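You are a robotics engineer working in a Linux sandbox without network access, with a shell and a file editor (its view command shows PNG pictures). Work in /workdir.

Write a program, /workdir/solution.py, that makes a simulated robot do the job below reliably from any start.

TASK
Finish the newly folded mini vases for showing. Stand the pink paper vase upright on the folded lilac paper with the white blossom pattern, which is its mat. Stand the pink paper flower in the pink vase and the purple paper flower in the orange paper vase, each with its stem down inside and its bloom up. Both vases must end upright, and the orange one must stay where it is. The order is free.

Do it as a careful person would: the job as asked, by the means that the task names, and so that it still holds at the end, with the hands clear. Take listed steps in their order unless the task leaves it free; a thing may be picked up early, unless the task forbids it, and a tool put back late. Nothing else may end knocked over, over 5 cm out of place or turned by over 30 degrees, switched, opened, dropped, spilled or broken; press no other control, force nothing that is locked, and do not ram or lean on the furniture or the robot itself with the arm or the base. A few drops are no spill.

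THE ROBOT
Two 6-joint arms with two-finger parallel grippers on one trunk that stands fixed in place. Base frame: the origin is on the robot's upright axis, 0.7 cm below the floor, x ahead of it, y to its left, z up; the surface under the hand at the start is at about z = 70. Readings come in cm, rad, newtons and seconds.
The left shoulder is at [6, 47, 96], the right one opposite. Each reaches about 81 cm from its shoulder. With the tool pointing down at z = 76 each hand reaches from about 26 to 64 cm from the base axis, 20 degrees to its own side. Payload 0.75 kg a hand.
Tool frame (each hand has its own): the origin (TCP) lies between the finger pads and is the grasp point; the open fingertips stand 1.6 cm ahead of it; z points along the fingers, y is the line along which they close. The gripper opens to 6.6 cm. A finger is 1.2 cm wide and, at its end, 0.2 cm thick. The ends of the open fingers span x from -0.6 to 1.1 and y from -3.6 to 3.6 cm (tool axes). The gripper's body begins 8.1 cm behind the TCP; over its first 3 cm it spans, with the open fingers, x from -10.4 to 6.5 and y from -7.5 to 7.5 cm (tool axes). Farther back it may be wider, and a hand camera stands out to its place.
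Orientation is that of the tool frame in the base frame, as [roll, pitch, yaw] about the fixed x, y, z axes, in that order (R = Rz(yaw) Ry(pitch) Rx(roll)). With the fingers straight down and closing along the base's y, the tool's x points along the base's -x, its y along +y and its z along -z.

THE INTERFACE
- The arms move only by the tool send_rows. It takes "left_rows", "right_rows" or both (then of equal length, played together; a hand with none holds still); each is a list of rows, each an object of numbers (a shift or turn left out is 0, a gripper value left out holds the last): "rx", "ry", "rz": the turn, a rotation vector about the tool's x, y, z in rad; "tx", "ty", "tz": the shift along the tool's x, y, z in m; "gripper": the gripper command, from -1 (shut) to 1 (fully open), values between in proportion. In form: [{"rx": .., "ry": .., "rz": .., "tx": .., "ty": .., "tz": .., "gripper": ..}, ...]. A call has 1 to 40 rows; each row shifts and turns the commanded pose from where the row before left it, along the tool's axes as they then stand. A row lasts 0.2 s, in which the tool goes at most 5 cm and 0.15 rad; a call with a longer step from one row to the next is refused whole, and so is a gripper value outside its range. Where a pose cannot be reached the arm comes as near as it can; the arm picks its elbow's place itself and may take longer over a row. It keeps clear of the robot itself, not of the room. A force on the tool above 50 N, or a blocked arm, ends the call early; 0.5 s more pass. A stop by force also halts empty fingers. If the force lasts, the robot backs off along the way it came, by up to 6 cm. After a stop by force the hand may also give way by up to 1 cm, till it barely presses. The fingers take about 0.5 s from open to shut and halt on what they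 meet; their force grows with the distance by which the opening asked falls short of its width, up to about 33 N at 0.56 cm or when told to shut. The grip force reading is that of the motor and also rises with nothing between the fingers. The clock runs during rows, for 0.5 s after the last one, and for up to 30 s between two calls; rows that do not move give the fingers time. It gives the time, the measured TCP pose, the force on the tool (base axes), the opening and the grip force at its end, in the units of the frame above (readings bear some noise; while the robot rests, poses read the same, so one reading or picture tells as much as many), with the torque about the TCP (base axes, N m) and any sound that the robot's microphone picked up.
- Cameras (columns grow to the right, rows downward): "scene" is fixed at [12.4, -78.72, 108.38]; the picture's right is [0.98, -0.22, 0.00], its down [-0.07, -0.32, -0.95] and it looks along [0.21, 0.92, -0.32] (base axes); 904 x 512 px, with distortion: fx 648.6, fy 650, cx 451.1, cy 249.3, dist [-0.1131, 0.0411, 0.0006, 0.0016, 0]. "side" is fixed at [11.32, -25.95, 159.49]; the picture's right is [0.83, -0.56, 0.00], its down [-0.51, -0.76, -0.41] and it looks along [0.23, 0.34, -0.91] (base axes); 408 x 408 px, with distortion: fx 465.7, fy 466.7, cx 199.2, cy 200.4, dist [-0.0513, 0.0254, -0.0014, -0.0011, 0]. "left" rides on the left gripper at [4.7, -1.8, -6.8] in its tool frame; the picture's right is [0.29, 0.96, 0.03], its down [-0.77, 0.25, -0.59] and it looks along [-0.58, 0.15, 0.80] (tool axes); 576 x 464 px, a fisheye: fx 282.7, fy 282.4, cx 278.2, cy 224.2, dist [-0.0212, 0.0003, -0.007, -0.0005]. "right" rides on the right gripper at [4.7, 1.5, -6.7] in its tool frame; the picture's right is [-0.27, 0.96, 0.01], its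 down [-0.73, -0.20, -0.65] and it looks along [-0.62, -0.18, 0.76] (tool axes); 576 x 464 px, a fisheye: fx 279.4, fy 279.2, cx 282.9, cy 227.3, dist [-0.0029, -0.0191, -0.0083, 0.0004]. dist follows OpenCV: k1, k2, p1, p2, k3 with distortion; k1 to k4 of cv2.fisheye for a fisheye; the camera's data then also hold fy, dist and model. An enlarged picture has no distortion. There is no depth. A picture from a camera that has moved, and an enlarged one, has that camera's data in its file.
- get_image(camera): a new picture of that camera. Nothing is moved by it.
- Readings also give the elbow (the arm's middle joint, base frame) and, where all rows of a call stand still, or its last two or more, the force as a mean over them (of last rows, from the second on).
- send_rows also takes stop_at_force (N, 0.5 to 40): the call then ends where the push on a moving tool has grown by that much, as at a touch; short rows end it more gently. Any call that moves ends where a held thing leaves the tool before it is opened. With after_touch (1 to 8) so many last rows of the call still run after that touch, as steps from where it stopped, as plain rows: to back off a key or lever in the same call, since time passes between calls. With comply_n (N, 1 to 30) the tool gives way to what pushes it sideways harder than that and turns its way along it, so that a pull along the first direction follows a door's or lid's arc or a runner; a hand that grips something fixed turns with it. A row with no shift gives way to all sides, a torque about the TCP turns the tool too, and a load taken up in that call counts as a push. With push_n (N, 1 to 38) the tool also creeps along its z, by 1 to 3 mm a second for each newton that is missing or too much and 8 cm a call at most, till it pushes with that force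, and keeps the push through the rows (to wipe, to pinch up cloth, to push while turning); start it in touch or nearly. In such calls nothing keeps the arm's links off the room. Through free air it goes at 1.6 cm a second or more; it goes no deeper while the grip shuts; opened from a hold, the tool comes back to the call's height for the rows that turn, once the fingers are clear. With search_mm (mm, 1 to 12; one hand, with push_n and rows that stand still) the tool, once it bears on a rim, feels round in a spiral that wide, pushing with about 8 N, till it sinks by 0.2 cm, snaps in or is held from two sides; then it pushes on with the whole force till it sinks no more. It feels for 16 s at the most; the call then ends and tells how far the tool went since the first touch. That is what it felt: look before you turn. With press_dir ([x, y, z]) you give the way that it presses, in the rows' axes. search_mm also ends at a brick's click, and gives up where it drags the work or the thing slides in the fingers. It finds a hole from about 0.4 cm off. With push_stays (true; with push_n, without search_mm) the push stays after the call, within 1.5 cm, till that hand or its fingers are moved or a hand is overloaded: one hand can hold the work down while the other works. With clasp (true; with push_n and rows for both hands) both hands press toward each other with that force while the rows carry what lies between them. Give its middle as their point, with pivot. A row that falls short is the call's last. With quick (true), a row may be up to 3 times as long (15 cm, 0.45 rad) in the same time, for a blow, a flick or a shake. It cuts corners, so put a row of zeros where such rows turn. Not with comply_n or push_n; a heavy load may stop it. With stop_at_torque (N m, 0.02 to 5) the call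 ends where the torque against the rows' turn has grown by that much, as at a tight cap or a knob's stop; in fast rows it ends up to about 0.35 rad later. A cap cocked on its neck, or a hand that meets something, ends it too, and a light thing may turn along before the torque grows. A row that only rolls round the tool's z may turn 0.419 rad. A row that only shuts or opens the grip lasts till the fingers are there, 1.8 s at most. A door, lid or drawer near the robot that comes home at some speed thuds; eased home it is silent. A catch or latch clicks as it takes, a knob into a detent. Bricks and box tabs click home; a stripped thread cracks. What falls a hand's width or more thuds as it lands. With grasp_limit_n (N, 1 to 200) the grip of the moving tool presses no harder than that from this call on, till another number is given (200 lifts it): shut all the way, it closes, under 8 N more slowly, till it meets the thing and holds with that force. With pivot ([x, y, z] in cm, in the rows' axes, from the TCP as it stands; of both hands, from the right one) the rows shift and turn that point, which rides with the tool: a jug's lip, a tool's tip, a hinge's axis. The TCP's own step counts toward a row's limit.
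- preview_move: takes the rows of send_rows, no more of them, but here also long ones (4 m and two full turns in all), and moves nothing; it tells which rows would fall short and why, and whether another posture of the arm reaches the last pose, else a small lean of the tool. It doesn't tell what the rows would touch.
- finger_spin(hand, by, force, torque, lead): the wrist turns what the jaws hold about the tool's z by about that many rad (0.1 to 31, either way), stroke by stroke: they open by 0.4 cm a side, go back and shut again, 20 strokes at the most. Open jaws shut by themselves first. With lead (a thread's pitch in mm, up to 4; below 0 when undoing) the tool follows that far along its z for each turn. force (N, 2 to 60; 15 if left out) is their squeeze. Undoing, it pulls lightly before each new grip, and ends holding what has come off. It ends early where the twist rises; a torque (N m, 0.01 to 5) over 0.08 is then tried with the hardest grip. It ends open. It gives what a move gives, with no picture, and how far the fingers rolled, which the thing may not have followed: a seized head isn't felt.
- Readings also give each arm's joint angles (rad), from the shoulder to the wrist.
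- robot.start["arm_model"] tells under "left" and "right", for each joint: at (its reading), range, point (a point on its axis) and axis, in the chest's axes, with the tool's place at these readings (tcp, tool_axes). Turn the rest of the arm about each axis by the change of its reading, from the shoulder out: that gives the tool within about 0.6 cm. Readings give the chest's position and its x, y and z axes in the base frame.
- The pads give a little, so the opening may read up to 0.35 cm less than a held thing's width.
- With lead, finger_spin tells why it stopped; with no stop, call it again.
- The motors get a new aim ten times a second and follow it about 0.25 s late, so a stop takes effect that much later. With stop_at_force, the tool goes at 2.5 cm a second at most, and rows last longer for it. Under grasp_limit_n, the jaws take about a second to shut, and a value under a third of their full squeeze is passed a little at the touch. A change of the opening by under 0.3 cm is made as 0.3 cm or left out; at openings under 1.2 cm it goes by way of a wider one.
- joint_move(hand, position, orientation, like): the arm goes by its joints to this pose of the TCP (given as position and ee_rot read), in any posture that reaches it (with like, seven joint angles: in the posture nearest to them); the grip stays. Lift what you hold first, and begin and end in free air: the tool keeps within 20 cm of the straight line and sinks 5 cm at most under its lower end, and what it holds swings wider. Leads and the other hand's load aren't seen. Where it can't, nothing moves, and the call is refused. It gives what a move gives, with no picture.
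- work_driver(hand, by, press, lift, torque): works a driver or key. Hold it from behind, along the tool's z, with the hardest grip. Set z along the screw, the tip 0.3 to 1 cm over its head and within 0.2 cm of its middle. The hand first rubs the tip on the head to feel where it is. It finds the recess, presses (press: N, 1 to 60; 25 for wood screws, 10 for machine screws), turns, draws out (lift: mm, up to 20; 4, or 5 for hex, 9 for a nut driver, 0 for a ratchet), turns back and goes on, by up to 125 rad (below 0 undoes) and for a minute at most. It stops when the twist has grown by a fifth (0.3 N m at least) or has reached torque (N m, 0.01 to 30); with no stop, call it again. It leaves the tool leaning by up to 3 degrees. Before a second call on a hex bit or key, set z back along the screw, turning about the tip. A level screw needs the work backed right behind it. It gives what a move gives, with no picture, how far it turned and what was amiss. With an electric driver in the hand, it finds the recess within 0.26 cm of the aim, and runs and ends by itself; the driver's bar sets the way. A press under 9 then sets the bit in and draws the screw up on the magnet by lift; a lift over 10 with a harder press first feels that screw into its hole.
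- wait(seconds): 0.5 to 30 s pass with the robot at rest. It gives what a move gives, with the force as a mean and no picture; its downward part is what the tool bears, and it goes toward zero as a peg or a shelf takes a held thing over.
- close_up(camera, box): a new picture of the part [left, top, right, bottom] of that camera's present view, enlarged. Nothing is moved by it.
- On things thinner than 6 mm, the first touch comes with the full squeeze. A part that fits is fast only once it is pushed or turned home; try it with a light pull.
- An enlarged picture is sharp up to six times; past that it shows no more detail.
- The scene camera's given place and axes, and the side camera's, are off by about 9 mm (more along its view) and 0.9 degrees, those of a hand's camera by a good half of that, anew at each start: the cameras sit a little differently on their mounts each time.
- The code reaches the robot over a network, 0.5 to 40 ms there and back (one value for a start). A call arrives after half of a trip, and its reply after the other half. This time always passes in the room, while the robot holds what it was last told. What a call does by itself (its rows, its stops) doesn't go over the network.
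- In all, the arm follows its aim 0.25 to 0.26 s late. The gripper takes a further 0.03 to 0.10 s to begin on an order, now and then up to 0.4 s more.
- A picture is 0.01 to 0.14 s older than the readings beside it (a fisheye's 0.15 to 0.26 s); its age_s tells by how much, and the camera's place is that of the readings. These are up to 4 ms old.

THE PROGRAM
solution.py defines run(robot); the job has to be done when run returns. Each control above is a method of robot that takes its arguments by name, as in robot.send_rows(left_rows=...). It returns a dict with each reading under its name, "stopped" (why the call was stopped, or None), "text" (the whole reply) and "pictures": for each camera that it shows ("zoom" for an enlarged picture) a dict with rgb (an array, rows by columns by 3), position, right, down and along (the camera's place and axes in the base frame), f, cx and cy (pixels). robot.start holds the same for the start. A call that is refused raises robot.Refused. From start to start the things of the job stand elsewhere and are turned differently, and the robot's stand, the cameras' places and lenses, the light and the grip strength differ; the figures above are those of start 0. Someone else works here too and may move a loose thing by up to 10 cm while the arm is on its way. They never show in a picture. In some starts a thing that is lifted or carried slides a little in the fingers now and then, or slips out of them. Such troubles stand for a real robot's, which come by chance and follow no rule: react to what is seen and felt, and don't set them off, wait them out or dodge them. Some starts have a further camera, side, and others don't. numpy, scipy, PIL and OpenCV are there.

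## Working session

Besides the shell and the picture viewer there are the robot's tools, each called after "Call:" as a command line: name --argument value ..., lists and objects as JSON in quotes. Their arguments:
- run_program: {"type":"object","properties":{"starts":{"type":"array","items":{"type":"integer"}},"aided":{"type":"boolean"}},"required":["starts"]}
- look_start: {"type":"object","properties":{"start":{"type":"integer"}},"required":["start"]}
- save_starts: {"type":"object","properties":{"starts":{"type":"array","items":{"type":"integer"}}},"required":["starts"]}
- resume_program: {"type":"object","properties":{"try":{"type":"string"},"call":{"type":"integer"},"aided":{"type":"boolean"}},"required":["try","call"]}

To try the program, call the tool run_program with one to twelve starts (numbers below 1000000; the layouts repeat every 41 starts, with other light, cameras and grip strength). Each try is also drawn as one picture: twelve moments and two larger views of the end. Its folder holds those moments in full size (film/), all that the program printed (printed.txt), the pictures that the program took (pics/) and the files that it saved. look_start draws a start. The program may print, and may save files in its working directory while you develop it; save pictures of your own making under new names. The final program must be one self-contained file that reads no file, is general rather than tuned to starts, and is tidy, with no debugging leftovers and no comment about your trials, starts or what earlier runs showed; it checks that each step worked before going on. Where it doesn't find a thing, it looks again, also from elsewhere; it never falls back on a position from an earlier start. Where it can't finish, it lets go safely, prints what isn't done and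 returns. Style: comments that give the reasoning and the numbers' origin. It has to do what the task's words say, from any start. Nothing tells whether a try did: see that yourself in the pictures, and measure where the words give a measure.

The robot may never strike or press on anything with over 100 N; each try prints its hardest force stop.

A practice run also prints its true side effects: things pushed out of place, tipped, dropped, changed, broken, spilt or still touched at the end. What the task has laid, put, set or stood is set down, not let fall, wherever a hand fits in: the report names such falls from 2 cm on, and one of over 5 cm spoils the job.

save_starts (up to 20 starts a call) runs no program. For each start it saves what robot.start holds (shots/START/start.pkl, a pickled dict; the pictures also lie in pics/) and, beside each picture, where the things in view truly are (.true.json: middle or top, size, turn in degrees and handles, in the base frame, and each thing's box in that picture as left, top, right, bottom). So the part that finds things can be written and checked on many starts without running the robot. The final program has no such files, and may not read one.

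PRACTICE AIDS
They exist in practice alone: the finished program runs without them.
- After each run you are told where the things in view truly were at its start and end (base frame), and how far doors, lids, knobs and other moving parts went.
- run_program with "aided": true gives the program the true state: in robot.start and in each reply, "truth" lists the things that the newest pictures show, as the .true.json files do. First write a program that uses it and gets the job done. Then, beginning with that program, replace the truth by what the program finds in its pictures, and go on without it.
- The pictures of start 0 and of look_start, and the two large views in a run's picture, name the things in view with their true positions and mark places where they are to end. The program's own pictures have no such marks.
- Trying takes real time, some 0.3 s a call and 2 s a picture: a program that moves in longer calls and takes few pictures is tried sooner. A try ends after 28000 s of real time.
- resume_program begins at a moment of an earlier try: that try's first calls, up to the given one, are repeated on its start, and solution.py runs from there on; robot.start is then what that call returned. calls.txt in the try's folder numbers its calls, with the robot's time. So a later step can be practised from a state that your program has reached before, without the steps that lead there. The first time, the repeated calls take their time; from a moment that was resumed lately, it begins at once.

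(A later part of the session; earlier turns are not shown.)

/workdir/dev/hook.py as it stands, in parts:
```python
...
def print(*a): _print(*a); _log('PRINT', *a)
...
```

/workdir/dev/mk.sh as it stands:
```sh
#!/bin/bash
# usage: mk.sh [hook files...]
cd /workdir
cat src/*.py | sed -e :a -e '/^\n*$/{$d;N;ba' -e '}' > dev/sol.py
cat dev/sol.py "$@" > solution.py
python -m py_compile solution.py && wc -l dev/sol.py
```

Call:
run_program --starts '[200,201,202,203,204,205,206,207,208,209,210,211]'

```text
start 200: the program ran to its end; ended at 307 s after 310 calls; force stops 0; side effects: none; picture: runs/047_start200/film.png
truly, at the start (base frame, cm): pink paper vase middle [27.0, 0.2, 73.8], turned -28.0 degrees; lilac blossom paper middle [49.5, 4.8, 71.1], its own corners [[52.9, 12.0, 71.0], [52.9, -2.3, 71.0], [52.8, -2.3, 71.0], [52.9, 12.0, 71.0]], 51% lying open; purple paper flower middle [36.6, 2.8, 71.6], turned 129.0 degrees; orange paper vase top [36.9, 12.9, 71.2], turned -50.0 degrees; pink paper flower middle [30.3, -11.6, 71.6], turned -119.0 degrees; pink paper vase top [27.0, 0.2, 71.2], turned -28.0 degrees; bone folder middle [47.2, -22.6, 71.2], turned -147.0 degrees; wooden plaque middle [39.5, -32.6, 71.2], turned -88.0 degrees; orange paper vase middle [36.9, 12.9, 73.8], turned -50.0 degrees; eraser middle [51.8, -31.1, 71.5], turned -58.0 degrees; cotton swab middle [52.3, 18.3, 74.4], turned -115.0 degrees; cotton swab middle [52.6, 18.2, 74.4], turned 4.0 degrees; cotton swab middle [52.8, 18.8, 74.4], turned -1.0 degrees; cotton swab middle [53.2, 17.5, 74.8], turned 2.0 degrees; cotton swab middle [52.8, 17.6, 74.4], turned -23.0 degrees; cotton swab middle [53.0, 17.8, 74.4], turned -67.0 degrees
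truly, at the end (base frame, cm): pink paper vase middle [48.8, 4.5, 73.9], turned 157.0 degrees; lilac blossom paper middle [49.5, 4.8, 71.0], its own corners [[52.9, 11.9, 71.0], [52.9, -2.3, 71.0], [52.9, -2.3, 71.1], [52.9, 11.9, 71.1]], 51% lying open; purple paper flower middle [36.6, 12.1, 75.9], turned -106.0 degrees; orange paper vase top [36.9, 12.9, 71.2], turned -50.0 degrees; pink paper flower middle [48.3, 5.1, 76.0], turned 118.0 degrees; pink paper vase top [48.7, 4.5, 71.3], turned 157.0 degrees; red origami paper middle [44.2, 48.6, 71.0], its own corners [[36.6, 55.2, 71.0], [37.6, 41.0, 71.3], [51.8, 42.0, 71.0], [50.9, 56.2, 71.3]], 100% lying open; wooden plaque middle [39.5, -32.6, 71.2], turned -88.0 degrees; orange paper vase middle [36.9, 12.9, 73.8], turned -50.0 degrees; bone folder middle [47.2, -22.6, 71.2], turned -147.0 degrees; green origami paper middle [44.8, 68.1, 71.0], its own corners [[38.3, 75.8, 71.3], [37.0, 61.6, 71.0], [51.2, 60.4, 71.3], [52.5, 74.6, 71.0]], 100% lying open; cotton swab middle [52.3, 18.3, 74.4], turned -115.0 degrees
truly, parts that move: ink pad lid turns from 0 (shut) to 120 (open) degrees: -0 at the start, -0 to -0 on the way, -0 at the end
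Both vases are ready for showing.

start 201: the program ran to its end; ended at 319 s after 364 calls; force stops 0; side effects: none; picture: runs/047_start201/film.png
truly, at the start (base frame, cm): pink paper vase middle [40.5, 7.2, 73.6], turned -12.0 degrees; lilac blossom paper middle [55.2, -0.7, 71.0], its own corners [[58.4, 6.5, 70.9], [58.7, -7.7, 70.9], [58.7, -7.7, 70.9], [58.3, 6.5, 70.9]], 51% lying open; purple paper flower middle [21.8, 4.5, 71.4], turned -10.0 degrees; orange paper vase top [36.4, 16.7, 71.1], turned 105.0 degrees; pink paper flower middle [43.6, -12.8, 71.4], turned 159.0 degrees; pink paper vase top [40.5, 7.2, 71.1], turned -12.0 degrees; orange paper vase middle [36.4, 16.7, 73.6], turned 105.0 degrees; cotton swab middle [51.6, 14.1, 74.7], turned -123.0 degrees; cotton swab middle [51.9, 14.0, 74.7], turned -5.0 degrees; cotton swab middle [52.5, 13.1, 75.1], turned -7.0 degrees; cotton swab middle [52.2, 14.7, 74.7], turned -10.0 degrees; cotton swab middle [52.3, 13.9, 74.8], turned -91.0 degrees; cotton swab middle [52.6, 14.2, 74.8], turned -35.0 degrees; cotton swab middle [52.3, 13.5, 74.7], turned -76.0 degrees; cotton swab middle [52.7, 14.7, 74.7], turned -26.0 degrees; cotton swab middle [52.6, 13.9, 74.7], turned -89.0 degrees
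truly, at the end (base frame, cm): pink paper vase middle [54.4, -1.0, 73.7], turned -45.0 degrees; lilac blossom paper middle [55.0, -0.7, 70.9], its own corners [[58.2, 6.4, 70.9], [58.6, -7.7, 70.9], [58.6, -7.7, 71.0], [58.2, 6.4, 71.0]], 53% lying open; purple paper flower middle [37.1, 16.6, 75.6], turned -23.0 degrees; orange paper vase top [36.4, 16.7, 71.1], turned 105.0 degrees; pink paper flower middle [55.1, -1.0, 76.0], turned 7.0 degrees; pink paper vase top [54.4, -1.0, 71.2], turned -45.0 degrees; orange paper vase middle [36.4, 16.7, 73.6], turned 105.0 degrees
truly, parts that move: ink pad lid turns from 0 (shut) to 120 (open) degrees: -0 at the start, -0 to -0 on the way, -0 at the end
Setback: the pink flower is no longer where it was.
Both vases are ready for showing.

start 202: the program ran to its end; ended at 305 s after 353 calls; force stops 0; side effects: none; picture: runs/047_start202/film.png
truly, at the start (base frame, cm): pink paper vase middle [31.7, -15.9, 72.6], turned 61.0 degrees; lilac blossom paper middle [42.3, -26.2, 70.3], its own corners [[49.3, -22.8, 70.1], [40.5, -33.8, 70.1], [40.5, -33.8, 70.2], [49.3, -22.8, 70.2]], 51% lying open; purple paper flower middle [30.3, 2.4, 70.6], turned 37.0 degrees; orange paper vase top [47.3, -8.6, 70.3], turned -27.0 degrees; pink paper flower middle [27.9, -26.7, 70.6], turned 75.0 degrees; pink paper vase top [31.7, -15.9, 70.3], turned 61.0 degrees; orange paper vase middle [47.3, -8.6, 72.6], turned -27.0 degrees; yellow paper cube figure middle [41.6, -47.4, 71.4], turned -122.0 degrees; red paper cube figure middle [46.7, -43.9, 71.3], turned 47.0 degrees; cotton swab middle [56.9, -17.6, 73.4], turned -22.0 degrees; cotton swab middle [57.4, -17.1, 73.5], turned -27.0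 degrees; cotton swab middle [57.2, -17.7, 73.5], turned -108.0 degrees; cotton swab middle [57.6, -17.6, 73.5], turned -52.0 degrees; cotton swab middle [57.8, -17.2, 73.5], turned -43.0 degrees; cotton swab middle [57.2, -18.5, 73.8], turned -24.0 degrees; cotton swab middle [57.1, -18.1, 73.5], turned -93.0 degrees
truly, at the end (base frame, cm): pink paper vase middle [42.1, -25.9, 72.6], turned 51.0 degrees; lilac blossom paper middle [42.3, -26.2, 70.2], its own corners [[49.3, -22.8, 70.1], [40.6, -33.8, 70.1], [40.6, -33.8, 70.2], [49.3, -22.8, 70.2]], 51% lying open; purple paper flower middle [47.6, -8.1, 74.3], turned 5.0 degrees; orange paper vase top [46.9, -8.2, 70.3], turned -29.0 degrees; pink paper flower middle [41.6, -26.2, 74.4], turned -168.0 degrees; pink paper vase top [42.1, -25.9, 70.4], turned 51.0 degrees; yellow paper cube figure middle [41.6, -47.4, 71.4], turned -122.0 degrees; eraser middle [22.6, -57.9, 70.6], turned -103.0 degrees; black felt pen cap middle [27.5, -60.8, 70.7], turned -122.0 degrees; black felt pen middle [31.5, -63.3, 70.7], turned -122.0 degrees; bone folder middle [15.5, -40.7, 70.4], turned 91.0 degrees; pink felt pen cap middle [25.2, -64.8, 70.7], turned -115.0 degrees; red paper cube figure middle [46.7, -43.9, 71.3], turned 47.0 degrees; pink felt pen middle [29.5, -66.8, 70.7], turned -115.0 degrees; wooden plaque middle [10.1, -48.7, 70.3], turned -70.0 degrees; pen pot middle [44.7, -70.0, 74.4], turned -157.0 degrees
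truly, parts that move: ink pad lid turns from 0 (shut) to 120 (open) degrees: -0 at the start, -0 to -0 on the way, -0 at the end; desk lamp head turns from 0 (shut) to 45 (open) degrees: -0 at the start, -0 to -0 on the way, -0 at the end
Setback: the pink flower is no longer where it was.
Both vases are ready for showing.

start 203: the program ran to its end; ended at 308 s after 333 calls; force stops 0; side effects: none; picture: runs/047_start203/film.png
truly, at the start (base frame, cm): pink paper vase middle [44.9, -18.1, 81.7], turned -135.0 degrees; lilac blossom paper middle [69.4, -18.8, 79.0], its own corners [[73.9, -11.4, 78.9], [72.4, -26.9, 78.9], [72.4, -26.9, 78.9], [73.9, -11.4, 78.9]], 51% lying open; purple paper flower middle [45.7, -6.9, 79.5], turned -174.0 degrees; orange paper vase top [54.8, 7.7, 79.1], turned -11.0 degrees; pink paper flower middle [38.7, -41.5, 79.5], turned -13.0 degrees; pink paper vase top [44.9, -18.1, 79.1], turned -135.0 degrees; orange paper vase middle [54.8, 7.7, 81.7], turned -11.0 degrees; bone folder middle [56.1, -47.8, 79.2], turned -46.0 degrees; wooden plaque middle [57.0, -59.8, 79.1], turned -62.0 degrees; cotton swab middle [73.9, -3.7, 82.7], turned -165.0 degrees; cotton swab middle [73.7, -4.6, 82.7], turned -74.0 degrees
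truly, at the end (base frame, cm): pink paper vase middle [69.1, -18.7, 81.8], turned -112.0 degrees; lilac blossom paper middle [69.4, -18.8, 79.0], its own corners [[73.9, -11.4, 78.9], [72.4, -26.9, 78.9], [72.4, -26.9, 79.0], [73.9, -11.4, 78.9]], 51% lying open; purple paper flower middle [54.1, 8.2, 84.0], turned 87.0 degrees; orange paper vase top [54.3, 7.6, 79.1], turned -14.0 degrees; pink paper flower middle [69.0, -17.9, 83.9], turned 100.0 degrees; pink paper vase top [69.0, -18.7, 79.2], turned -112.0 degrees
truly, parts that move: ink pad lid turns from 0 (shut) to 120 (open) degrees: -0 at the start, -0 to -0 on the way, -0 at the end
Both vases are ready for showing.

start 204: the program ran to its end; ended at 260 s after 289 calls; force stops 0; side effects: none; picture: runs/047_start204/film.png
truly, at the start (base frame, cm): pink paper vase middle [40.5, -21.7, 72.4], turned 46.0 degrees; lilac blossom paper middle [32.0, -36.7, 69.9], its own corners [[39.3, -34.3, 69.7], [29.3, -43.8, 69.7], [29.3, -43.8, 69.8], [39.3, -34.3, 69.8]], 51% lying open; purple paper flower middle [23.9, -4.6, 70.3], turned 60.0 degrees; orange paper vase top [31.8, -13.7, 69.9], turned 123.0 degrees; pink paper flower middle [28.4, -25.7, 70.3], turned 4.0 degrees; pink paper vase top [40.5, -21.7, 69.9], turned 46.0 degrees; orange paper vase middle [31.8, -13.7, 72.4], turned 123.0 degrees; red paper cube figure middle [34.6, -54.4, 70.9], turned -102.0 degrees; yellow paper cube figure middle [28.3, -57.3, 71.0], turned -139.0 degrees; cotton swab middle [51.8, -20.4, 73.3], turned 176.0 degrees; cotton swab middle [51.4, -21.1, 73.3], turned -93.0 degrees; cotton swab middle [51.3, -21.5, 73.7], turned -67.0 degrees; cotton swab middle [51.8, -20.6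, 73.3], turned -65.0 degrees; cotton swab middle [51.5, -21.2, 73.3], turned -136.0 degrees; cotton swab middle [51.5, -21.4, 73.4], turned -20.0 degrees; cotton swab middle [51.9, -21.0, 73.4], turned -152.0 degrees
truly, at the end (base frame, cm): pink paper vase middle [31.9, -36.6, 72.5], turned 150.0 degrees; lilac blossom paper middle [32.0, -36.6, 69.8], its own corners [[39.3, -34.3, 69.7], [29.3, -43.8, 69.7], [29.3, -43.8, 69.8], [39.3, -34.3, 69.8]], 51% lying open; purple paper flower middle [32.0, -14.1, 74.5], turned -73.0 degrees; orange paper vase top [31.7, -13.7, 69.9], turned 123.0 degrees; pink paper flower middle [32.3, -37.2, 74.4], turned -70.0 degrees; pink paper vase top [31.9, -36.5, 70.0], turned 150.0 degrees; yellow paper cube figure middle [28.3, -57.3, 71.0], turned -139.0 degrees; red paper cube figure middle [34.6, -54.4, 70.9], turned -102.0 degrees; glue stick cap middle [37.6, -75.8, 77.2], turned -132.0 degrees; glue stick middle [37.6, -75.8, 73.6], turned -132.0 degrees; black felt pen middle [16.3, -71.3, 70.3], turned -131.0 degrees; black felt pen cap middle [12.8, -68.3, 70.3], turned -131.0 degrees; red pencil middle [46.0, -60.9, 70.3], turned -135.0 degrees; orange pencil middle [47.0, -62.4, 70.3], turned -135.0 degrees; pen pot middle [33.4, -82.3, 74.2], turned -175.0 degrees; pink felt pen middle [13.9, -74.4, 70.3], turned -124.0 degrees
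Both vases are ready for showing.

start 205: the program ran to its end; ended at 279 s after 302 calls; force stops 0; side effects: none; picture: runs/047_start205/film.png
truly, at the start (base frame, cm): pink paper vase middle [32.0, -13.2, 72.5], turned 102.0 degrees; lilac blossom paper middle [51.5, -9.5, 70.2], its own corners [[55.6, -3.0, 70.1], [54.0, -16.8, 70.1], [54.0, -16.8, 70.1], [55.6, -3.0, 70.1]], 51% lying open; purple paper flower middle [31.0, 1.0, 70.5], turned -175.0 degrees; orange paper vase top [41.1, 11.0, 70.2], turned 36.0 degrees; pink paper flower middle [39.9, -25.4, 70.5], turned 108.0 degrees; pink paper vase top [32.0, -13.2, 70.2], turned 102.0 degrees; orange paper vase middle [41.1, 11.0, 72.5], turned 36.0 degrees; bone folder middle [46.7, -35.9, 70.3], turned -18.0 degrees; cotton swab middle [58.3, 3.6, 73.3], turned -123.0 degrees; cotton swab middle [58.5, 3.5, 73.3], turned -4.0 degrees; cotton swab middle [58.8, 4.0, 73.3], turned -9.0 degrees; cotton swab middle [59.0, 2.7, 73.7], turned -6.0 degrees; cotton swab middle [58.7, 2.9, 73.3], turned -31.0 degrees; cotton swab middle [58.8, 3.0, 73.3], turned -75.0 degrees; cotton swab middle [59.1, 3.4, 73.3], turned -88.0 degrees; eraser middle [45.1, -44.9, 70.6], turned -86.0 degrees
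truly, at the end (base frame, cm): pink paper vase middle [51.1, -9.5, 72.6], turned 28.0 degrees; lilac blossom paper middle [51.4, -9.5, 70.1], its own corners [[55.4, -2.9, 70.1], [54.0, -16.7, 70.1], [54.0, -16.7, 70.1], [55.4, -2.9, 70.1]], 51% lying open; purple paper flower middle [41.7, 11.1, 74.3], turned 0.0 degrees; orange paper vase top [41.1, 11.0, 70.2], turned 37.0 degrees; pink paper flower middle [51.8, -9.5, 74.5], turned -3.0 degrees; pink paper vase top [51.0, -9.6, 70.3], turned 28.0 degrees; wooden plaque middle [36.9, -43.1, 70.2], turned -69.0 degrees; orange paper vase middle [41.1, 11.0, 72.5], turned 37.0 degrees; bone folder middle [46.7, -35.9, 70.3], turned -18.0 degrees; eraser middle [45.1, -44.9, 70.6], turned -86.0 degrees
truly, parts that move: ink pad lid turns from 0 (shut) to 120 (open) degrees: -0 at the start, -0 to -0 on the way, -0 at the end
Both vases are ready for showing.

start 206: the program ran to its end; ended at 316 s after 365 calls; force stops 0; side effects: none; picture: runs/047_start206/film.png
truly, at the start (base frame, cm): pink paper vase middle [32.7, -16.8, 74.6], turned -111.0 degrees; lilac blossom paper middle [55.5, -4.1, 72.1], its own corners [[59.3, 3.0, 72.0], [58.6, -11.5, 72.0], [58.6, -11.5, 72.0], [59.3, 3.0, 72.0]], 51% lying open; purple paper flower middle [32.8, 14.3, 72.5], turned -105.0 degrees; orange paper vase top [51.7, 11.2, 72.2], turned 7.0 degrees; pink paper flower middle [38.5, -29.8, 72.5], turned 81.0 degrees; pink paper vase top [32.7, -16.8, 72.2], turned -111.0 degrees; bone folder middle [52.4, -30.7, 72.3], turned 129.0 degrees; orange paper vase middle [51.7, 11.2, 74.6], turned 7.0 degrees; wooden plaque middle [43.4, -43.5, 72.2], turned -33.0 degrees; cotton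 swab middle [58.0, 9.2, 75.9], turned -138.0 degrees; cotton swab middle [58.5, 8.0, 76.3], turned -22.0 degrees; cotton swab middle [58.2, 8.3, 75.9], turned -47.0 degrees; cotton swab middle [58.2, 9.0, 75.9], turned -20.0 degrees; cotton swab middle [58.4, 8.4, 75.9], turned -91.0 degrees; cotton swab middle [58.6, 8.2, 75.9], turned 25.0 degrees; cotton swab middle [58.6, 8.8, 75.9], turned -107.0 degrees
truly, at the end (base frame, cm): pink paper vase middle [55.2, -4.1, 74.7], turned -21.0 degrees; lilac blossom paper middle [55.5, -4.1, 72.1], its own corners [[59.3, 3.0, 72.0], [58.6, -11.5, 72.0], [58.6, -11.5, 72.0], [59.3, 3.0, 72.0]], 51% lying open; purple paper flower middle [52.1, 11.4, 76.9], turned 17.0 degrees; orange paper vase top [51.7, 11.2, 72.2], turned 7.0 degrees; pink paper flower middle [55.8, -4.0, 76.8], turned 15.0 degrees; pink paper vase top [55.1, -4.1, 72.3], turned -21.0 degrees; wooden plaque middle [43.4, -43.5, 72.2], turned -33.0 degrees; red origami paper middle [52.2, 40.6, 72.0], its own corners [[44.8, 47.7, 72.0], [45.1, 33.2, 72.3], [59.6, 33.5, 72.0], [59.3, 48.0, 72.3]], 100% lying open
truly, parts that move: ink pad lid turns from 0 (shut) to 120 (open) degrees: -0 at the start, -0 to -0 on the way, -0 at the end
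Setback: the pink flower is no longer where it was.
Both vases are ready for showing.

start 207: the program ran to its end; ended at 300 s after 350 calls; force stops 0; side effects: none; picture: runs/047_start207/film.png
truly, at the start (base frame, cm): pink paper vase middle [46.0, -8.8, 82.1], turned 65.0 degrees; lilac blossom paper middle [69.2, -15.7, 79.2], its own corners [[73.5, -8.1, 79.0], [72.4, -23.8, 79.0], [72.4, -23.8, 79.0], [73.5, -8.1, 79.0]], 51% lying open; purple paper flower middle [37.8, 3.7, 79.6], turned 51.0 degrees; orange paper vase top [52.1, 23.7, 79.2], turned -10.0 degrees; pink paper flower middle [50.0, -26.0, 79.6], turned -10.0 degrees; pink paper vase top [46.0, -8.8, 79.2], turned 65.0 degrees; orange paper vase middle [52.1, 23.7, 82.1], turned -10.0 degrees
truly, at the end (base frame, cm): pink paper vase middle [68.7, -15.4, 82.2], turned -15.0 degrees; lilac blossom paper middle [69.2, -15.7, 79.1], its own corners [[73.5, -8.1, 79.0], [72.4, -23.8, 79.0], [72.4, -23.8, 79.1], [73.5, -8.1, 79.1]], 51% lying open; purple paper flower middle [52.4, 24.4, 84.4], turned 44.0 degrees; orange paper vase top [52.0, 23.7, 79.2], turned -8.0 degrees; pink paper flower middle [69.6, -15.2, 84.4], turned 17.0 degrees; pink paper vase top [68.6, -15.4, 79.3], turned -15.0 degrees; orange paper vase middle [52.0, 23.7, 82.1], turned -8.0 degrees
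Both vases are ready for showing.

start 208: the program ran to its end; ended at 316 s after 321 calls; force stops 0; side effects: none; picture: runs/047_start208/film.png
truly, at the start (base frame, cm): pink paper vase middle [51.2, -7.6, 82.2], turned -139.0 degrees; lilac blossom paper middle [67.8, -11.9, 79.1], its own corners [[71.2, -3.8, 79.0], [71.9, -19.6, 79.0], [71.9, -19.6, 79.0], [71.2, -3.8, 79.0]], 51% lying open; purple paper flower middle [48.1, 17.4, 79.6], turned -159.0 degrees; orange paper vase top [53.5, -0.1, 79.2], turned -21.0 degrees; pink paper flower middle [56.9, -31.3, 79.6], turned -139.0 degrees; pink paper vase top [51.2, -7.6, 79.2], turned -139.0 degrees; orange paper vase middle [53.5, -0.1, 82.2], turned -21.0 degrees; bone folder middle [61.6, -45.8, 79.3], turned 178.0 degrees; wooden plaque middle [59.3, -56.3, 79.2], turned -85.0 degrees; cotton swab middle [74.2, 5.6, 82.7], turned -93.0 degrees; cotton swab middle [74.5, 6.4, 82.8], turned 21.0 degrees; cotton swab middle [74.5, 5.7, 82.7], turned 26.0 degrees; cotton swab middle [74.9, 5.8, 82.8], turned -61.0 degrees; cotton swab middle [74.9, 6.6, 82.8], turned 5.0 degrees; cotton swab middle [75.0, 6.2, 82.8], turned -5.0 degrees; cotton swab middle [75.1, 5.4, 82.8], turned -45.0 degrees
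truly, at the end (base frame, cm): pink paper vase middle [67.0, -11.9, 82.3], turned 157.0 degrees; lilac blossom paper middle [67.8, -11.9, 79.1], its own corners [[71.3, -3.8, 79.0], [72.0, -19.6, 79.0], [72.0, -19.6, 79.1], [71.3, -3.8, 79.1]], 51% lying open; purple paper flower middle [54.3, 0.1, 84.5], turned -58.0 degrees; orange paper vase top [53.7, 0.7, 79.2], turned -20.0 degrees; pink paper flower middle [66.9, -10.9, 84.6], turned 100.0 degrees; pink paper vase top [67.0, -11.9, 79.3], turned 157.0 degrees; red origami paper middle [59.6, 36.3, 79.0], its own corners [[50.9, 43.3, 79.0], [52.7, 27.6, 79.3], [68.4, 29.4, 79.0], [66.6, 45.1, 79.3]], 100% lying open
truly, parts that move: ink pad lid turns from 0 (shut) to 120 (open) degrees: -0 at the start, -0 to -0 on the way, -0 at the end
Both vases are ready for showing.

start 209: the program ran to its end; ended at 442 s after 474 calls; force stops 0; side effects: none; picture: runs/047_start209/film.png
truly, at the start (base frame, cm): pink paper vase middle [31.0, -14.5, 73.8], turned -122.0 degrees; lilac blossom paper middle [37.9, -34.6, 71.1], its own corners [[45.2, -31.8, 71.0], [35.5, -42.1, 71.0], [35.5, -42.1, 71.0], [45.2, -31.7, 71.0]], 51% lying open; purple paper flower middle [30.4, -2.6, 71.6], turned 98.0 degrees; orange paper vase top [44.1, 3.6, 71.2], turned -128.0 degrees; pink paper flower middle [26.5, -27.0, 71.6], turned 113.0 degrees; pink paper vase top [31.0, -14.5, 71.2], turned -122.0 degrees; orange paper vase middle [44.1, 3.6, 73.8], turned -128.0 degrees; red paper cube figure middle [39.8, -51.8, 72.1], turned -134.0 degrees; yellow paper cube figure middle [35.9, -56.5, 72.3], turned -4.0 degrees; glue stick cap middle [46.8, -70.3, 78.2], turned -100.0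 degrees; cotton swab middle [57.7, -16.5, 74.4], turned -46.0 degrees; red pencil middle [54.9, -57.9, 71.6], turned -140.0 degrees; cotton swab middle [58.3, -16.2, 74.4], turned -51.0 degrees; bone folder middle [19.5, -53.8, 71.3], turned 4.0 degrees; cotton swab middle [58.1, -17.2, 74.3], turned -85.0 degrees; cotton swab middle [58.2, -17.1, 74.1], turned -116.0 degrees
truly, at the end (base frame, cm): pink paper vase middle [37.4, -34.6, 73.9], turned 79.0 degrees; lilac blossom paper middle [37.9, -34.6, 71.1], its own corners [[45.2, -31.7, 71.0], [35.5, -42.1, 71.0], [35.5, -42.1, 71.1], [45.2, -31.7, 71.1]], 51% lying open; purple paper flower middle [43.8, 4.2, 75.8], turned 84.0 degrees; orange paper vase top [43.7, 3.4, 71.2], turned -130.0 degrees; pink paper flower middle [37.8, -35.0, 76.2], turned -50.0 degrees; pink paper vase top [37.3, -34.5, 71.3], turned 79.0 degrees
Setback: the pink flower does not come up with the hand.
Both vases are ready for showing.

start 210: the program ran to its end; ended at 297 s after 318 calls; force stops 0; side effects: pink vase broken; picture: runs/047_start210/film.png
truly, at the start (base frame, cm): pink paper vase middle [34.6, -16.1, 71.9], turned 86.0 degrees; lilac blossom paper middle [53.3, -6.6, 69.6], its own corners [[57.2, 0.0, 69.5], [56.2, -13.8, 69.5], [56.1, -13.8, 69.5], [57.1, 0.0, 69.5]], 51% lying open; purple paper flower middle [34.2, 12.3, 70.0], turned -153.0 degrees; orange paper vase top [56.9, 12.0, 69.6], turned 93.0 degrees; pink paper flower middle [58.0, -16.0, 70.0], turned -173.0 degrees; pink paper vase top [34.6, -16.1, 69.6], turned 86.0 degrees; bone folder middle [45.1, -29.8, 69.7], turned 34.0 degrees; orange paper vase middle [56.9, 12.0, 71.9], turned 93.0 degrees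; eraser middle [49.7, -36.2, 70.0], turned -101.0 degrees; cotton swab middle [60.9, 7.5, 73.2], turned -141.0 degrees; cotton swab middle [61.1, 6.7, 73.2], turned -50.0 degrees; cotton swab middle [61.4, 6.3, 73.6], turned -25.0 degrees; cotton swab middle [61.3, 6.7, 73.2], turned -94.0 degrees; cotton swab middle [61.7, 7.0, 73.2], turned -107.0 degrees; cotton swab middle [61.7, 6.4, 73.1], turned -133.0 degrees; cotton swab middle [62.0, 7.0, 72.9], turned -93.0 degrees
truly, at the end (base frame, cm): pink paper vase middle [53.0, -6.7, 72.0], turned -32.0 degrees; lilac blossom paper middle [53.3, -6.7, 69.6], its own corners [[57.2, 0.0, 69.5], [56.2, -13.8, 69.5], [56.2, -13.8, 69.5], [57.2, 0.0, 69.5]], 51% lying open; purple paper flower middle [56.8, 12.8, 73.7], turned 56.0 degrees; orange paper vase top [56.5, 12.2, 69.6], turned 96.0 degrees; pink paper flower middle [53.6, -6.5, 74.0], turned 22.0 degrees; pink paper vase top [53.0, -6.7, 69.8], turned -32.0 degrees; bone folder middle [45.1, -29.8, 69.7], turned 34.0 degrees; red origami paper middle [51.3, 36.1, 69.5], its own corners [[44.4, 43.0, 69.5], [44.3, 29.2, 69.8], [58.2, 29.2, 69.5], [58.2, 43.0, 69.8]], 100% lying open
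Both vases are ready for showing.

start 211: the program ran to its end; ended at 313 s after 339 calls; force stops 0; side effects: none; picture: runs/047_start211/film.png
truly, at the start (base frame, cm): pink paper vase middle [31.0, -7.3, 79.6], turned -156.0 degrees; lilac blossom paper middle [65.4, -11.3, 76.8], its own corners [[68.7, -3.4, 76.6], [69.5, -18.8, 76.6], [69.5, -18.8, 76.7], [68.7, -3.4, 76.7]], 51% lying open; purple paper flower middle [43.9, 10.4, 77.2], turned 44.0 degrees; orange paper vase top [54.6, -1.8, 76.8], turned 149.0 degrees; pink paper flower middle [46.2, -22.1, 77.2], turned 56.0 degrees; pink paper vase top [31.0, -7.3, 76.8], turned -156.0 degrees; orange paper vase middle [54.6, -1.8, 79.6], turned 149.0 degrees; cotton swab middle [64.0, 4.6, 80.7], turned -102.0 degrees; cotton swab middle [64.3, 4.6, 80.7], turned 16.0 degrees; cotton swab middle [64.9, 5.6, 80.7], turned -5.0 degrees; cotton swab middle [64.7, 4.0, 80.7], turned -11.0 degrees; cotton swab middle [64.9, 4.2, 80.7], turned -55.0 degrees; cotton swab middle [65.2, 3.9, 81.1], turned 14.0 degrees; cotton swab middle [65.5, 4.2, 80.6], turned -94.0 degrees; cotton swab middle [65.5, 4.7, 80.4], turned -28.0 degrees; cotton swab middle [65.7, 4.3, 80.7], turned -42.0 degrees
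truly, at the end (base frame, cm): pink paper vase middle [65.0, -10.9, 79.7], turned -102.0 degrees; lilac blossom paper middle [65.4, -11.4, 76.7], its own corners [[68.7, -3.5, 76.6], [69.5, -18.9, 76.6], [69.5, -18.9, 76.7], [68.7, -3.5, 76.7]], 51% lying open; purple paper flower middle [54.8, -1.5, 81.7], turned 6.0 degrees; orange paper vase top [53.9, -1.5, 76.8], turned 153.0 degrees; pink paper flower middle [65.6, -10.6, 82.0], turned 26.0 degrees; pink paper vase top [64.9, -10.9, 76.9], turned -102.0 degrees; bone folder middle [57.1, -40.9, 76.9], turned -5.0 degrees; red origami paper middle [57.1, 35.6, 76.7], its own corners [[48.5, 42.3, 76.6], [50.4, 27.0, 77.0], [65.7, 28.9, 76.6], [63.8, 44.2, 77.0]], 100% lying open
Both vases are ready for showing.
```

```bash
cd /workdir; ls runs/047_start210 runs/047_start210/film; grep -v "close_up\|get_image" runs/047_start210/calls.txt | head -48 | cut -c1-260; cat runs/047_start210/printed.txt
```

```text
runs/047_start210:
calls.txt
film
film.png
pics
printed.txt
solution.py

runs/047_start210/film:
00_0s.png
01_14s.png
02_43s.png
03_59s.png
04_79s.png
05_98s.png
06_118s.png
07_159s.png
08_189s.png
09_218s.png
10_277s.png
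11_297s.png
1 5.1 s send_rows
2 8.8 s send_rows
27 31.2 s send_rows
29 32.2 s send_rows
34 37.0 s send_rows
35 38.5 s send_rows
36 40.0 s send_rows
41 43.1 s send_rows
46 44.8 s send_rows
47 45.7 s send_rows
48 46.9 s send_rows
49 48.1 s send_rows
50 49.3 s send_rows
51 50.5 s send_rows
52 51.7 s send_rows
53 52.6 s send_rows
54 53.8 s send_rows
55 55.0 s send_rows
56 55.9 s send_rows
57 57.1 s send_rows
58 58.3 s send_rows
59 59.2 s send_rows
60 60.4 s send_rows
61 61.7 s send_rows
62 62.6 s send_rows
63 63.9 s send_rows
64 65.0 s send_rows
65 66.0 s send_rows
66 66.7 s send_rows
67 68.0 s send_rows
68 70.0 s send_rows
73 79.1 s send_rows
74 84.8 s send_rows
83 89.5 s send_rows
84 91.2 s send_rows
85 93.3 s send_rows
86 94.2 s send_rows
87 95.1 s send_rows
88 98.0 s send_rows
89 101.4 s send_rows
90 107.8 s send_rows
91 108.7 s send_rows
112 118.5 s send_rows
114 119.9 s send_rows
119 124.1 s send_rows
124 127.3 s send_rows
125 128.9 s send_rows
130 130.7 s send_rows
Both vases are ready for showing.
```

View /workdir/runs/047_start210/film.png

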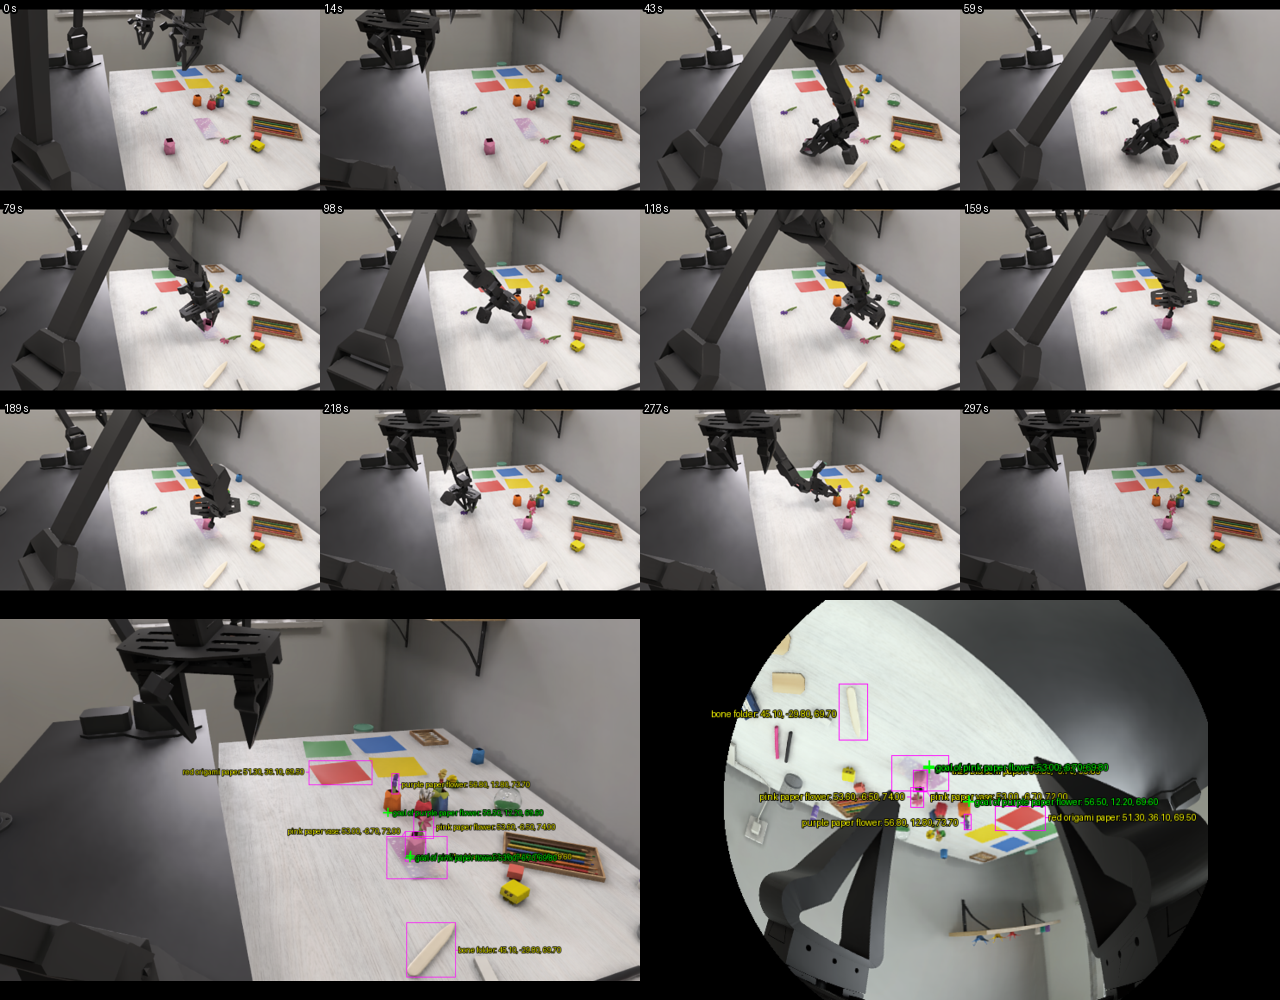

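```bash
cd /workdir && cp solution.py dev/clean_047.py && cat > dev/probe.py <<'EOF'
def run(robot):
    s = robot.start
    print({k: s.get(k) for k in ("clock", "stopped", "right_finger_gap", "right_grip_force", "right_position", "right_ft_force", "left_finger_gap", "left_grip_force")})
EOF
cp dev/probe.py solution.py
```

```text
(no output)
```

Call:
resume_program --try "047_start210" --call 67

```text
start 210: the program ran to its end; ended at 68 s after 0 calls; force stops 0; side effects: pink vase broken; pink vase is still touched; pink vase lies mostly off the cloth; picture: runs/048_start210/film.png
truly, at the start (base frame, cm): pink paper vase middle [34.6, -16.1, 71.9], turned 86.0 degrees; lilac blossom paper middle [53.3, -6.6, 69.6], its own corners [[57.2, 0.0, 69.5], [56.2, -13.8, 69.5], [56.1, -13.8, 69.5], [57.1, 0.0, 69.5]], 51% lying open; purple paper flower middle [34.2, 12.3, 70.0], turned -153.0 degrees; orange paper vase top [56.9, 12.0, 69.6], turned 93.0 degrees; pink paper flower middle [58.0, -16.0, 70.0], turned -173.0 degrees; pink paper vase top [34.6, -16.1, 69.6], turned 86.0 degrees; bone folder middle [45.1, -29.8, 69.7], turned 34.0 degrees; orange paper vase middle [56.9, 12.0, 71.9], turned 93.0 degrees; eraser middle [49.7, -36.2, 70.0], turned -101.0 degrees; cotton swab middle [60.9, 7.5, 73.2], turned -141.0 degrees; cotton swab middle [61.1, 6.7, 73.2], turned -50.0 degrees; cotton swab middle [61.4, 6.3, 73.6], turned -25.0 degrees; cotton swab middle [61.3, 6.7, 73.2], turned -94.0 degrees; cotton swab middle [61.7, 7.0, 73.2], turned -107.0 degrees; cotton swab middle [61.7, 6.4, 73.1], turned -133.0 degrees; cotton swab middle [62.0, 7.0, 72.9], turned -93.0 degrees
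truly, at the end (base frame, cm): pink paper vase middle [34.6, -16.0, 71.9], turned 87.0 degrees; lilac blossom paper middle [53.3, -6.6, 69.6], its own corners [[57.2, 0.0, 69.5], [56.2, -13.8, 69.5], [56.1, -13.8, 69.5], [57.1, 0.0, 69.5]], 51% lying open; purple paper flower middle [34.2, 12.3, 70.0], turned -153.0 degrees; orange paper vase top [56.9, 12.0, 69.6], turned 93.0 degrees; pink paper flower middle [58.0, -16.0, 70.0], turned -173.0 degrees; pink paper vase top [34.6, -16.0, 69.6], turned 87.0 degrees; bone folder middle [45.1, -29.8, 69.7], turned 34.0 degrees; eraser middle [49.7, -36.2, 70.0], turned -101.0 degrees; yellow paper cube figure middle [63.7, -23.4, 70.7], turned -44.0 degrees; red paper cube figure middle [67.5, -18.5, 70.5], turned -105.0 degrees; wooden plaque middle [45.4, -47.6, 69.7], turned -71.0 degrees; cotton swab middle [61.7, 7.0, 73.2], turned -107.0 degrees; red paper vase middle [61.8, 6.9, 71.6], turned -84.0 degrees; cotton swab middle [62.1, 6.7, 72.9], turned -67.0 degrees; orange paper vase middle [56.9, 12.0, 71.9], turned 93.0 degrees; cotton swab middle [62.0, 7.0, 72.9], turned -93.0 degrees
{'clock': 68.0, 'stopped': 'stopped in row 1 (right hand): the held thing left the tool; the commanded pose is now the measured one', 'right_finger_gap': 3.36, 'right_grip_force': 1.2, 'right_position': [33.52, -16.28, 70.97], 'right_ft_force': [-4.9, -1.7, 1.2], 'left_finger_gap': 6.59, 'left_grip_force': 0.1}
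```

Call:
resume_program --try "047_start210" --call 64

```text
start 210: the program ran to its end; ended at 65 s after 0 calls; force stops 0; side effects: pink vase broken; pink vase is still touched; pink vase lies mostly off the cloth; picture: runs/049_start210/film.png
truly, at the start (base frame, cm): pink paper vase middle [34.6, -16.1, 71.9], turned 86.0 degrees; lilac blossom paper middle [53.3, -6.6, 69.6], its own corners [[57.2, 0.0, 69.5], [56.2, -13.8, 69.5], [56.1, -13.8, 69.5], [57.1, 0.0, 69.5]], 51% lying open; purple paper flower middle [34.2, 12.3, 70.0], turned -153.0 degrees; orange paper vase top [56.9, 12.0, 69.6], turned 93.0 degrees; pink paper flower middle [58.0, -16.0, 70.0], turned -173.0 degrees; pink paper vase top [34.6, -16.1, 69.6], turned 86.0 degrees; bone folder middle [45.1, -29.8, 69.7], turned 34.0 degrees; orange paper vase middle [56.9, 12.0, 71.9], turned 93.0 degrees; eraser middle [49.7, -36.2, 70.0], turned -101.0 degrees; cotton swab middle [60.9, 7.5, 73.2], turned -141.0 degrees; cotton swab middle [61.1, 6.7, 73.2], turned -50.0 degrees; cotton swab middle [61.4, 6.3, 73.6], turned -25.0 degrees; cotton swab middle [61.3, 6.7, 73.2], turned -94.0 degrees; cotton swab middle [61.7, 7.0, 73.2], turned -107.0 degrees; cotton swab middle [61.7, 6.4, 73.1], turned -133.0 degrees; cotton swab middle [62.0, 7.0, 72.9], turned -93.0 degrees
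truly, at the end (base frame, cm): pink paper vase middle [34.6, -16.0, 71.9], turned 86.0 degrees; lilac blossom paper middle [53.3, -6.6, 69.6], its own corners [[57.2, 0.0, 69.5], [56.2, -13.8, 69.5], [56.1, -13.8, 69.5], [57.1, 0.0, 69.5]], 51% lying open; purple paper flower middle [34.2, 12.3, 70.0], turned -153.0 degrees; orange paper vase top [56.9, 12.0, 69.6], turned 93.0 degrees; pink paper flower middle [58.0, -16.0, 70.0], turned -173.0 degrees; pink paper vase top [34.6, -16.0, 69.6], turned 86.0 degrees; bone folder middle [45.1, -29.8, 69.7], turned 34.0 degrees; eraser middle [49.7, -36.2, 70.0], turned -101.0 degrees; yellow paper cube figure middle [63.7, -23.4, 70.7], turned -44.0 degrees; red paper cube figure middle [67.5, -18.5, 70.5], turned -105.0 degrees; wooden plaque middle [45.4, -47.6, 69.7], turned -71.0 degrees; cotton swab middle [61.7, 7.0, 73.2], turned -107.0 degrees; red paper vase middle [61.8, 6.9, 71.6], turned -84.0 degrees; cotton swab middle [62.1, 6.7, 72.9], turned -67.0 degrees; orange paper vase middle [56.9, 12.0, 71.9], turned 93.0 degrees; cotton swab middle [62.0, 7.0, 72.9], turned -93.0 degrees
{'clock': 65.0, 'stopped': None, 'right_finger_gap': 3.44, 'right_grip_force': 0.9, 'right_position': [33.54, -16.28, 70.96], 'right_ft_force': [3.7, 2.1, -1.0], 'left_finger_gap': 6.59, 'left_grip_force': 0.1}
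```

```bash
cd /workdir && for f in runs/0{36,39,40,43,45,46}_start*/log.txt; do awk -v n=$(echo $f | sed 's/runs.//; s/_start/:/; s/.log.txt//') '/scale/{s=$NF; for(i=1;i<=NF;i++) if($i=="scale") s=$(i+1)} /MOVE the pink vase/{m=$0; sub(/.* z /,"",m); sub(/ [0-9.]+s$/,"",m); v=1} /pinch/&&v{p=$0; sub(/.*pinch /,"",p); print n, s, m, p; v=0}' $f; done | python -c "
import sys,re,numpy as np
rows=[]
for l in sys.stdin:
    z,x=[np.array(eval(a)) for a in re.findall(r'\[[^]]*\]',l)]; y=np.cross(z,x)
    kind='edge' if min(abs(y[0]),abs(y[1]))>.5 else 'face'
    rows.append((kind,round(np.degrees(np.arccos(-z[2]))),l.split()[0],l.split()[1],l.split(']')[-1].strip().replace(' True','').split(' d ')[0]))
for r in sorted(rows): print(*r)
"
```

```text
edge 27 036:15 1.211 4.46:0.1 4.24:0.4 4.40:0.0 4.19:1.5
edge 27 039:30 1.189 4.39:0.0 4.15:0.8 4.32:0.0 4.09:1.1
edge 27 040:34 0.953 4.67:0.0 4.36:0.7 4.56:0.0 4.25:1.0
edge 27 040:36 1.078 4.41:0.0 4.11:0.0 4.32:0.0 4.05:1.5
edge 40 036:11 1.034 4.43:0.0 4.18:0.1 4.25:0.1 4.00:1.4
edge 40 036:16 1.044 4.04:0.8 4.23:0.0 3.97:0.9 4.09:1.1
edge 40 036:4 1.041 4.39:0.1 4.11:0.7 4.30:0.1 4.06:1.7
edge 40 036:6 1.119 4.22:0.0 3.97:0.9 4.15:0.0 3.92:1.6
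edge 40 036:8 1.019 4.23:0.0 3.96:0.7 4.05:0.1 3.83:2.3
edge 40 039:19 1.030 4.31:0.1 4.08:0.9 4.16:0.3 3.97:1.9
edge 40 039:20 1.123 4.25:0.0 4.00:0.1 4.09:0.0 3.83:1.9
edge 40 039:22 1.180 4.35:0.0 4.10:0.1 4.26:0.2 4.02:1.3
edge 40 039:23 1.179 4.24:0.0 4.01:0.9 4.17:0.1 3.94:1.2
edge 40 039:24 1.053 4.29:0.0 4.02:0.1 4.22:0.0 3.96:1.4
edge 40 039:25 1.016 4.41:0.0 4.12:0.1 4.33:0.1 4.07:1.4
edge 40 039:26 1.155 4.16:0.5 3.96:0.6 4.04:0.7 3.86:2.2
edge 40 039:27 0.928 4.46:0.1 4.17:0.8 4.28:0.1 4.03:2.5
edge 40 039:29 0.980 4.03:0.7 4.21:0.1 3.97:0.8 4.09:1.0
edge 40 040:31 1.036 4.44:0.0 4.17:0.3 4.25:0.1 4.02:1.2
edge 40 040:32 1.061 4.21:0.0 3.95:0.1 4.16:0.0 3.91:1.4
edge 40 040:33 1.084 4.24:0.2 4.00:0.5 4.10:0.9 3.90:1.8
edge 40 040:35 1.068 4.37:0.0 4.09:0.0 4.27:0.2 4.03:1.6
edge 40 040:37 1.021 4.21:0.0 3.95:0.8 4.13:0.1 3.87:1.3
edge 40 040:38 0.899 4.30:0.1 4.00:0.3 4.23:0.1 3.93:1.3
edge 40 040:39 1.068 4.31:0.0 4.05:0.3 4.24:0.0 3.99:1.6
edge 40 040:40 0.999 4.31:0.0 4.05:0.4 4.17:0.0 3.96:1.3
edge 40 040:43 1.156 4.28:0.0 4.04:0.6 4.21:0.1 3.97:1.4
edge 40 040:65 1.045 4.32:0.0 4.06:0.7 4.16:0.0 3.92:1.8
edge 40 043:65 1.041 4.31:0.0 4.06:0.6 4.24:0.0 3.94:1.5
edge 40 043:82 0.906 4.53:0.0 4.23:0.9 4.46:0.2 4.15:1.7
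edge 40 043:83 0.978 4.38:0.0 4.09:0.2 4.29:0.1 4.01:1.3
edge 40 043:85 1.193 4.34:0.1 4.09:0.8 4.19:0.1 3.96:1.0
edge 40 043:87 0.894 4.33:0.0 4.03:0.7 4.14:0.1 3.84:3.2
edge 40 043:89 0.968 4.55:0.1 4.27:0.5 4.36:0.1 4.15:1.9
edge 40 043:91 0.935 4.34:0.1 4.06:0.5 4.16:0.1 3.89:1.8
edge 40 043:92 1.061 4.34:0.1 4.07:0.9 4.18:0.1 3.96:1.2
edge 40 043:94 0.952 4.41:0.0 4.12:0.8 4.32:0.0 4.06:1.3
edge 40 043:95 1.037 4.21:0.1 3.95:0.6 4.13:0.0 3.88:1.6
edge 40 043:96 1.016 4.52:0.1 4.21:0.0 4.43:0.0 4.14:1.0
edge 40 045:135 0.945 4.40:0.0 4.11:0.6 4.30:0.0 4.03:1.2
edge 40 045:138 1.207 4.29:0.0 4.07:0.5 4.24:0.1 4.03:1.0
edge 40 045:140 1.063 4.24:0.1 4.00:0.7 4.08:0.5 3.86:2.4
edge 40 045:143 1.114 4.31:0.1 4.05:0.5 4.23:0.1 4.01:1.1
edge 40 045:147 1.049 4.38:0.1 4.09:0.0 4.27:0.0 4.01:1.1
edge 40 045:148 1.007 4.41:0.0 4.12:0.2 4.33:0.0 4.10:1.3
edge 40 045:150 0.930 4.40:0.2 4.11:0.9 4.34:0.0 4.09:1.1
edge 40 045:154 1.034 4.45:0.0 4.16:0.1 4.24:0.1 4.00:1.0
edge 40 045:163 0.993 4.52:0.1 4.21:0.2 4.41:0.0 4.14:1.3
edge 40 046:135 0.945 4.21:0.1 3.92:0.4 4.13:0.0 3.86:1.1
edge 40 046:147 1.049 4.20:0.0 3.96:0.6 4.14:0.0 3.89:2.0
edge 40 046:150 0.929 4.27:0.0 4.01:0.8 4.21:0.2 3.95:1.4
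edge 40 046:154 1.034 4.45:0.0 4.18:0.2 4.27:0.1 4.05:1.5
edge 40 046:31 1.036 4.35:0.2 4.08:0.6 4.27:0.0 4.02:1.2
edge 40 046:65 1.045 4.04:0.6 4.22:0.2 3.98:0.4 4.08:1.0
edge 52 036:17 1.049 4.21:0.1 3.95:0.0 4.14:0.2 3.88:1.3
edge 52 045:125 1.168 4.04:0.1 3.79:0.1 3.96:0.1 3.72:1.0
face 27 036:21 1.030 4.34:0.1 4.10:0.6 4.17:0.0 3.95:2.3
face 27 045:144 1.019 4.45:0.1 4.18:0.4 4.38:0.0 4.12:1.1
face 27 045:159 1.063 4.43:0.1 4.19:0.9 4.26:0.1 4.08:1.7
face 27 046:144 1.019 4.27:0.0 4.01:0.9 4.22:0.2 3.97:1.9
face 27 046:159 1.064 4.43:0.0 4.16:0.9 4.34:0.1 4.11:1.3
face 40 039:18 1.123 4.01:0.0 3.76:0.8 3.94:0.1 3.70:1.0
face 40 039:28 1.001 3.92:0.0 3.65:0.6 3.78:0.7 3.55:2.3
face 40 043:103 1.030 4.04:0.0 3.76:0.3 3.86:0.0 3.66:1.6
face 52 043:65 1.047 3.94:0.0 3.63:0.0 3.83:0.0 3.57:1.0
```

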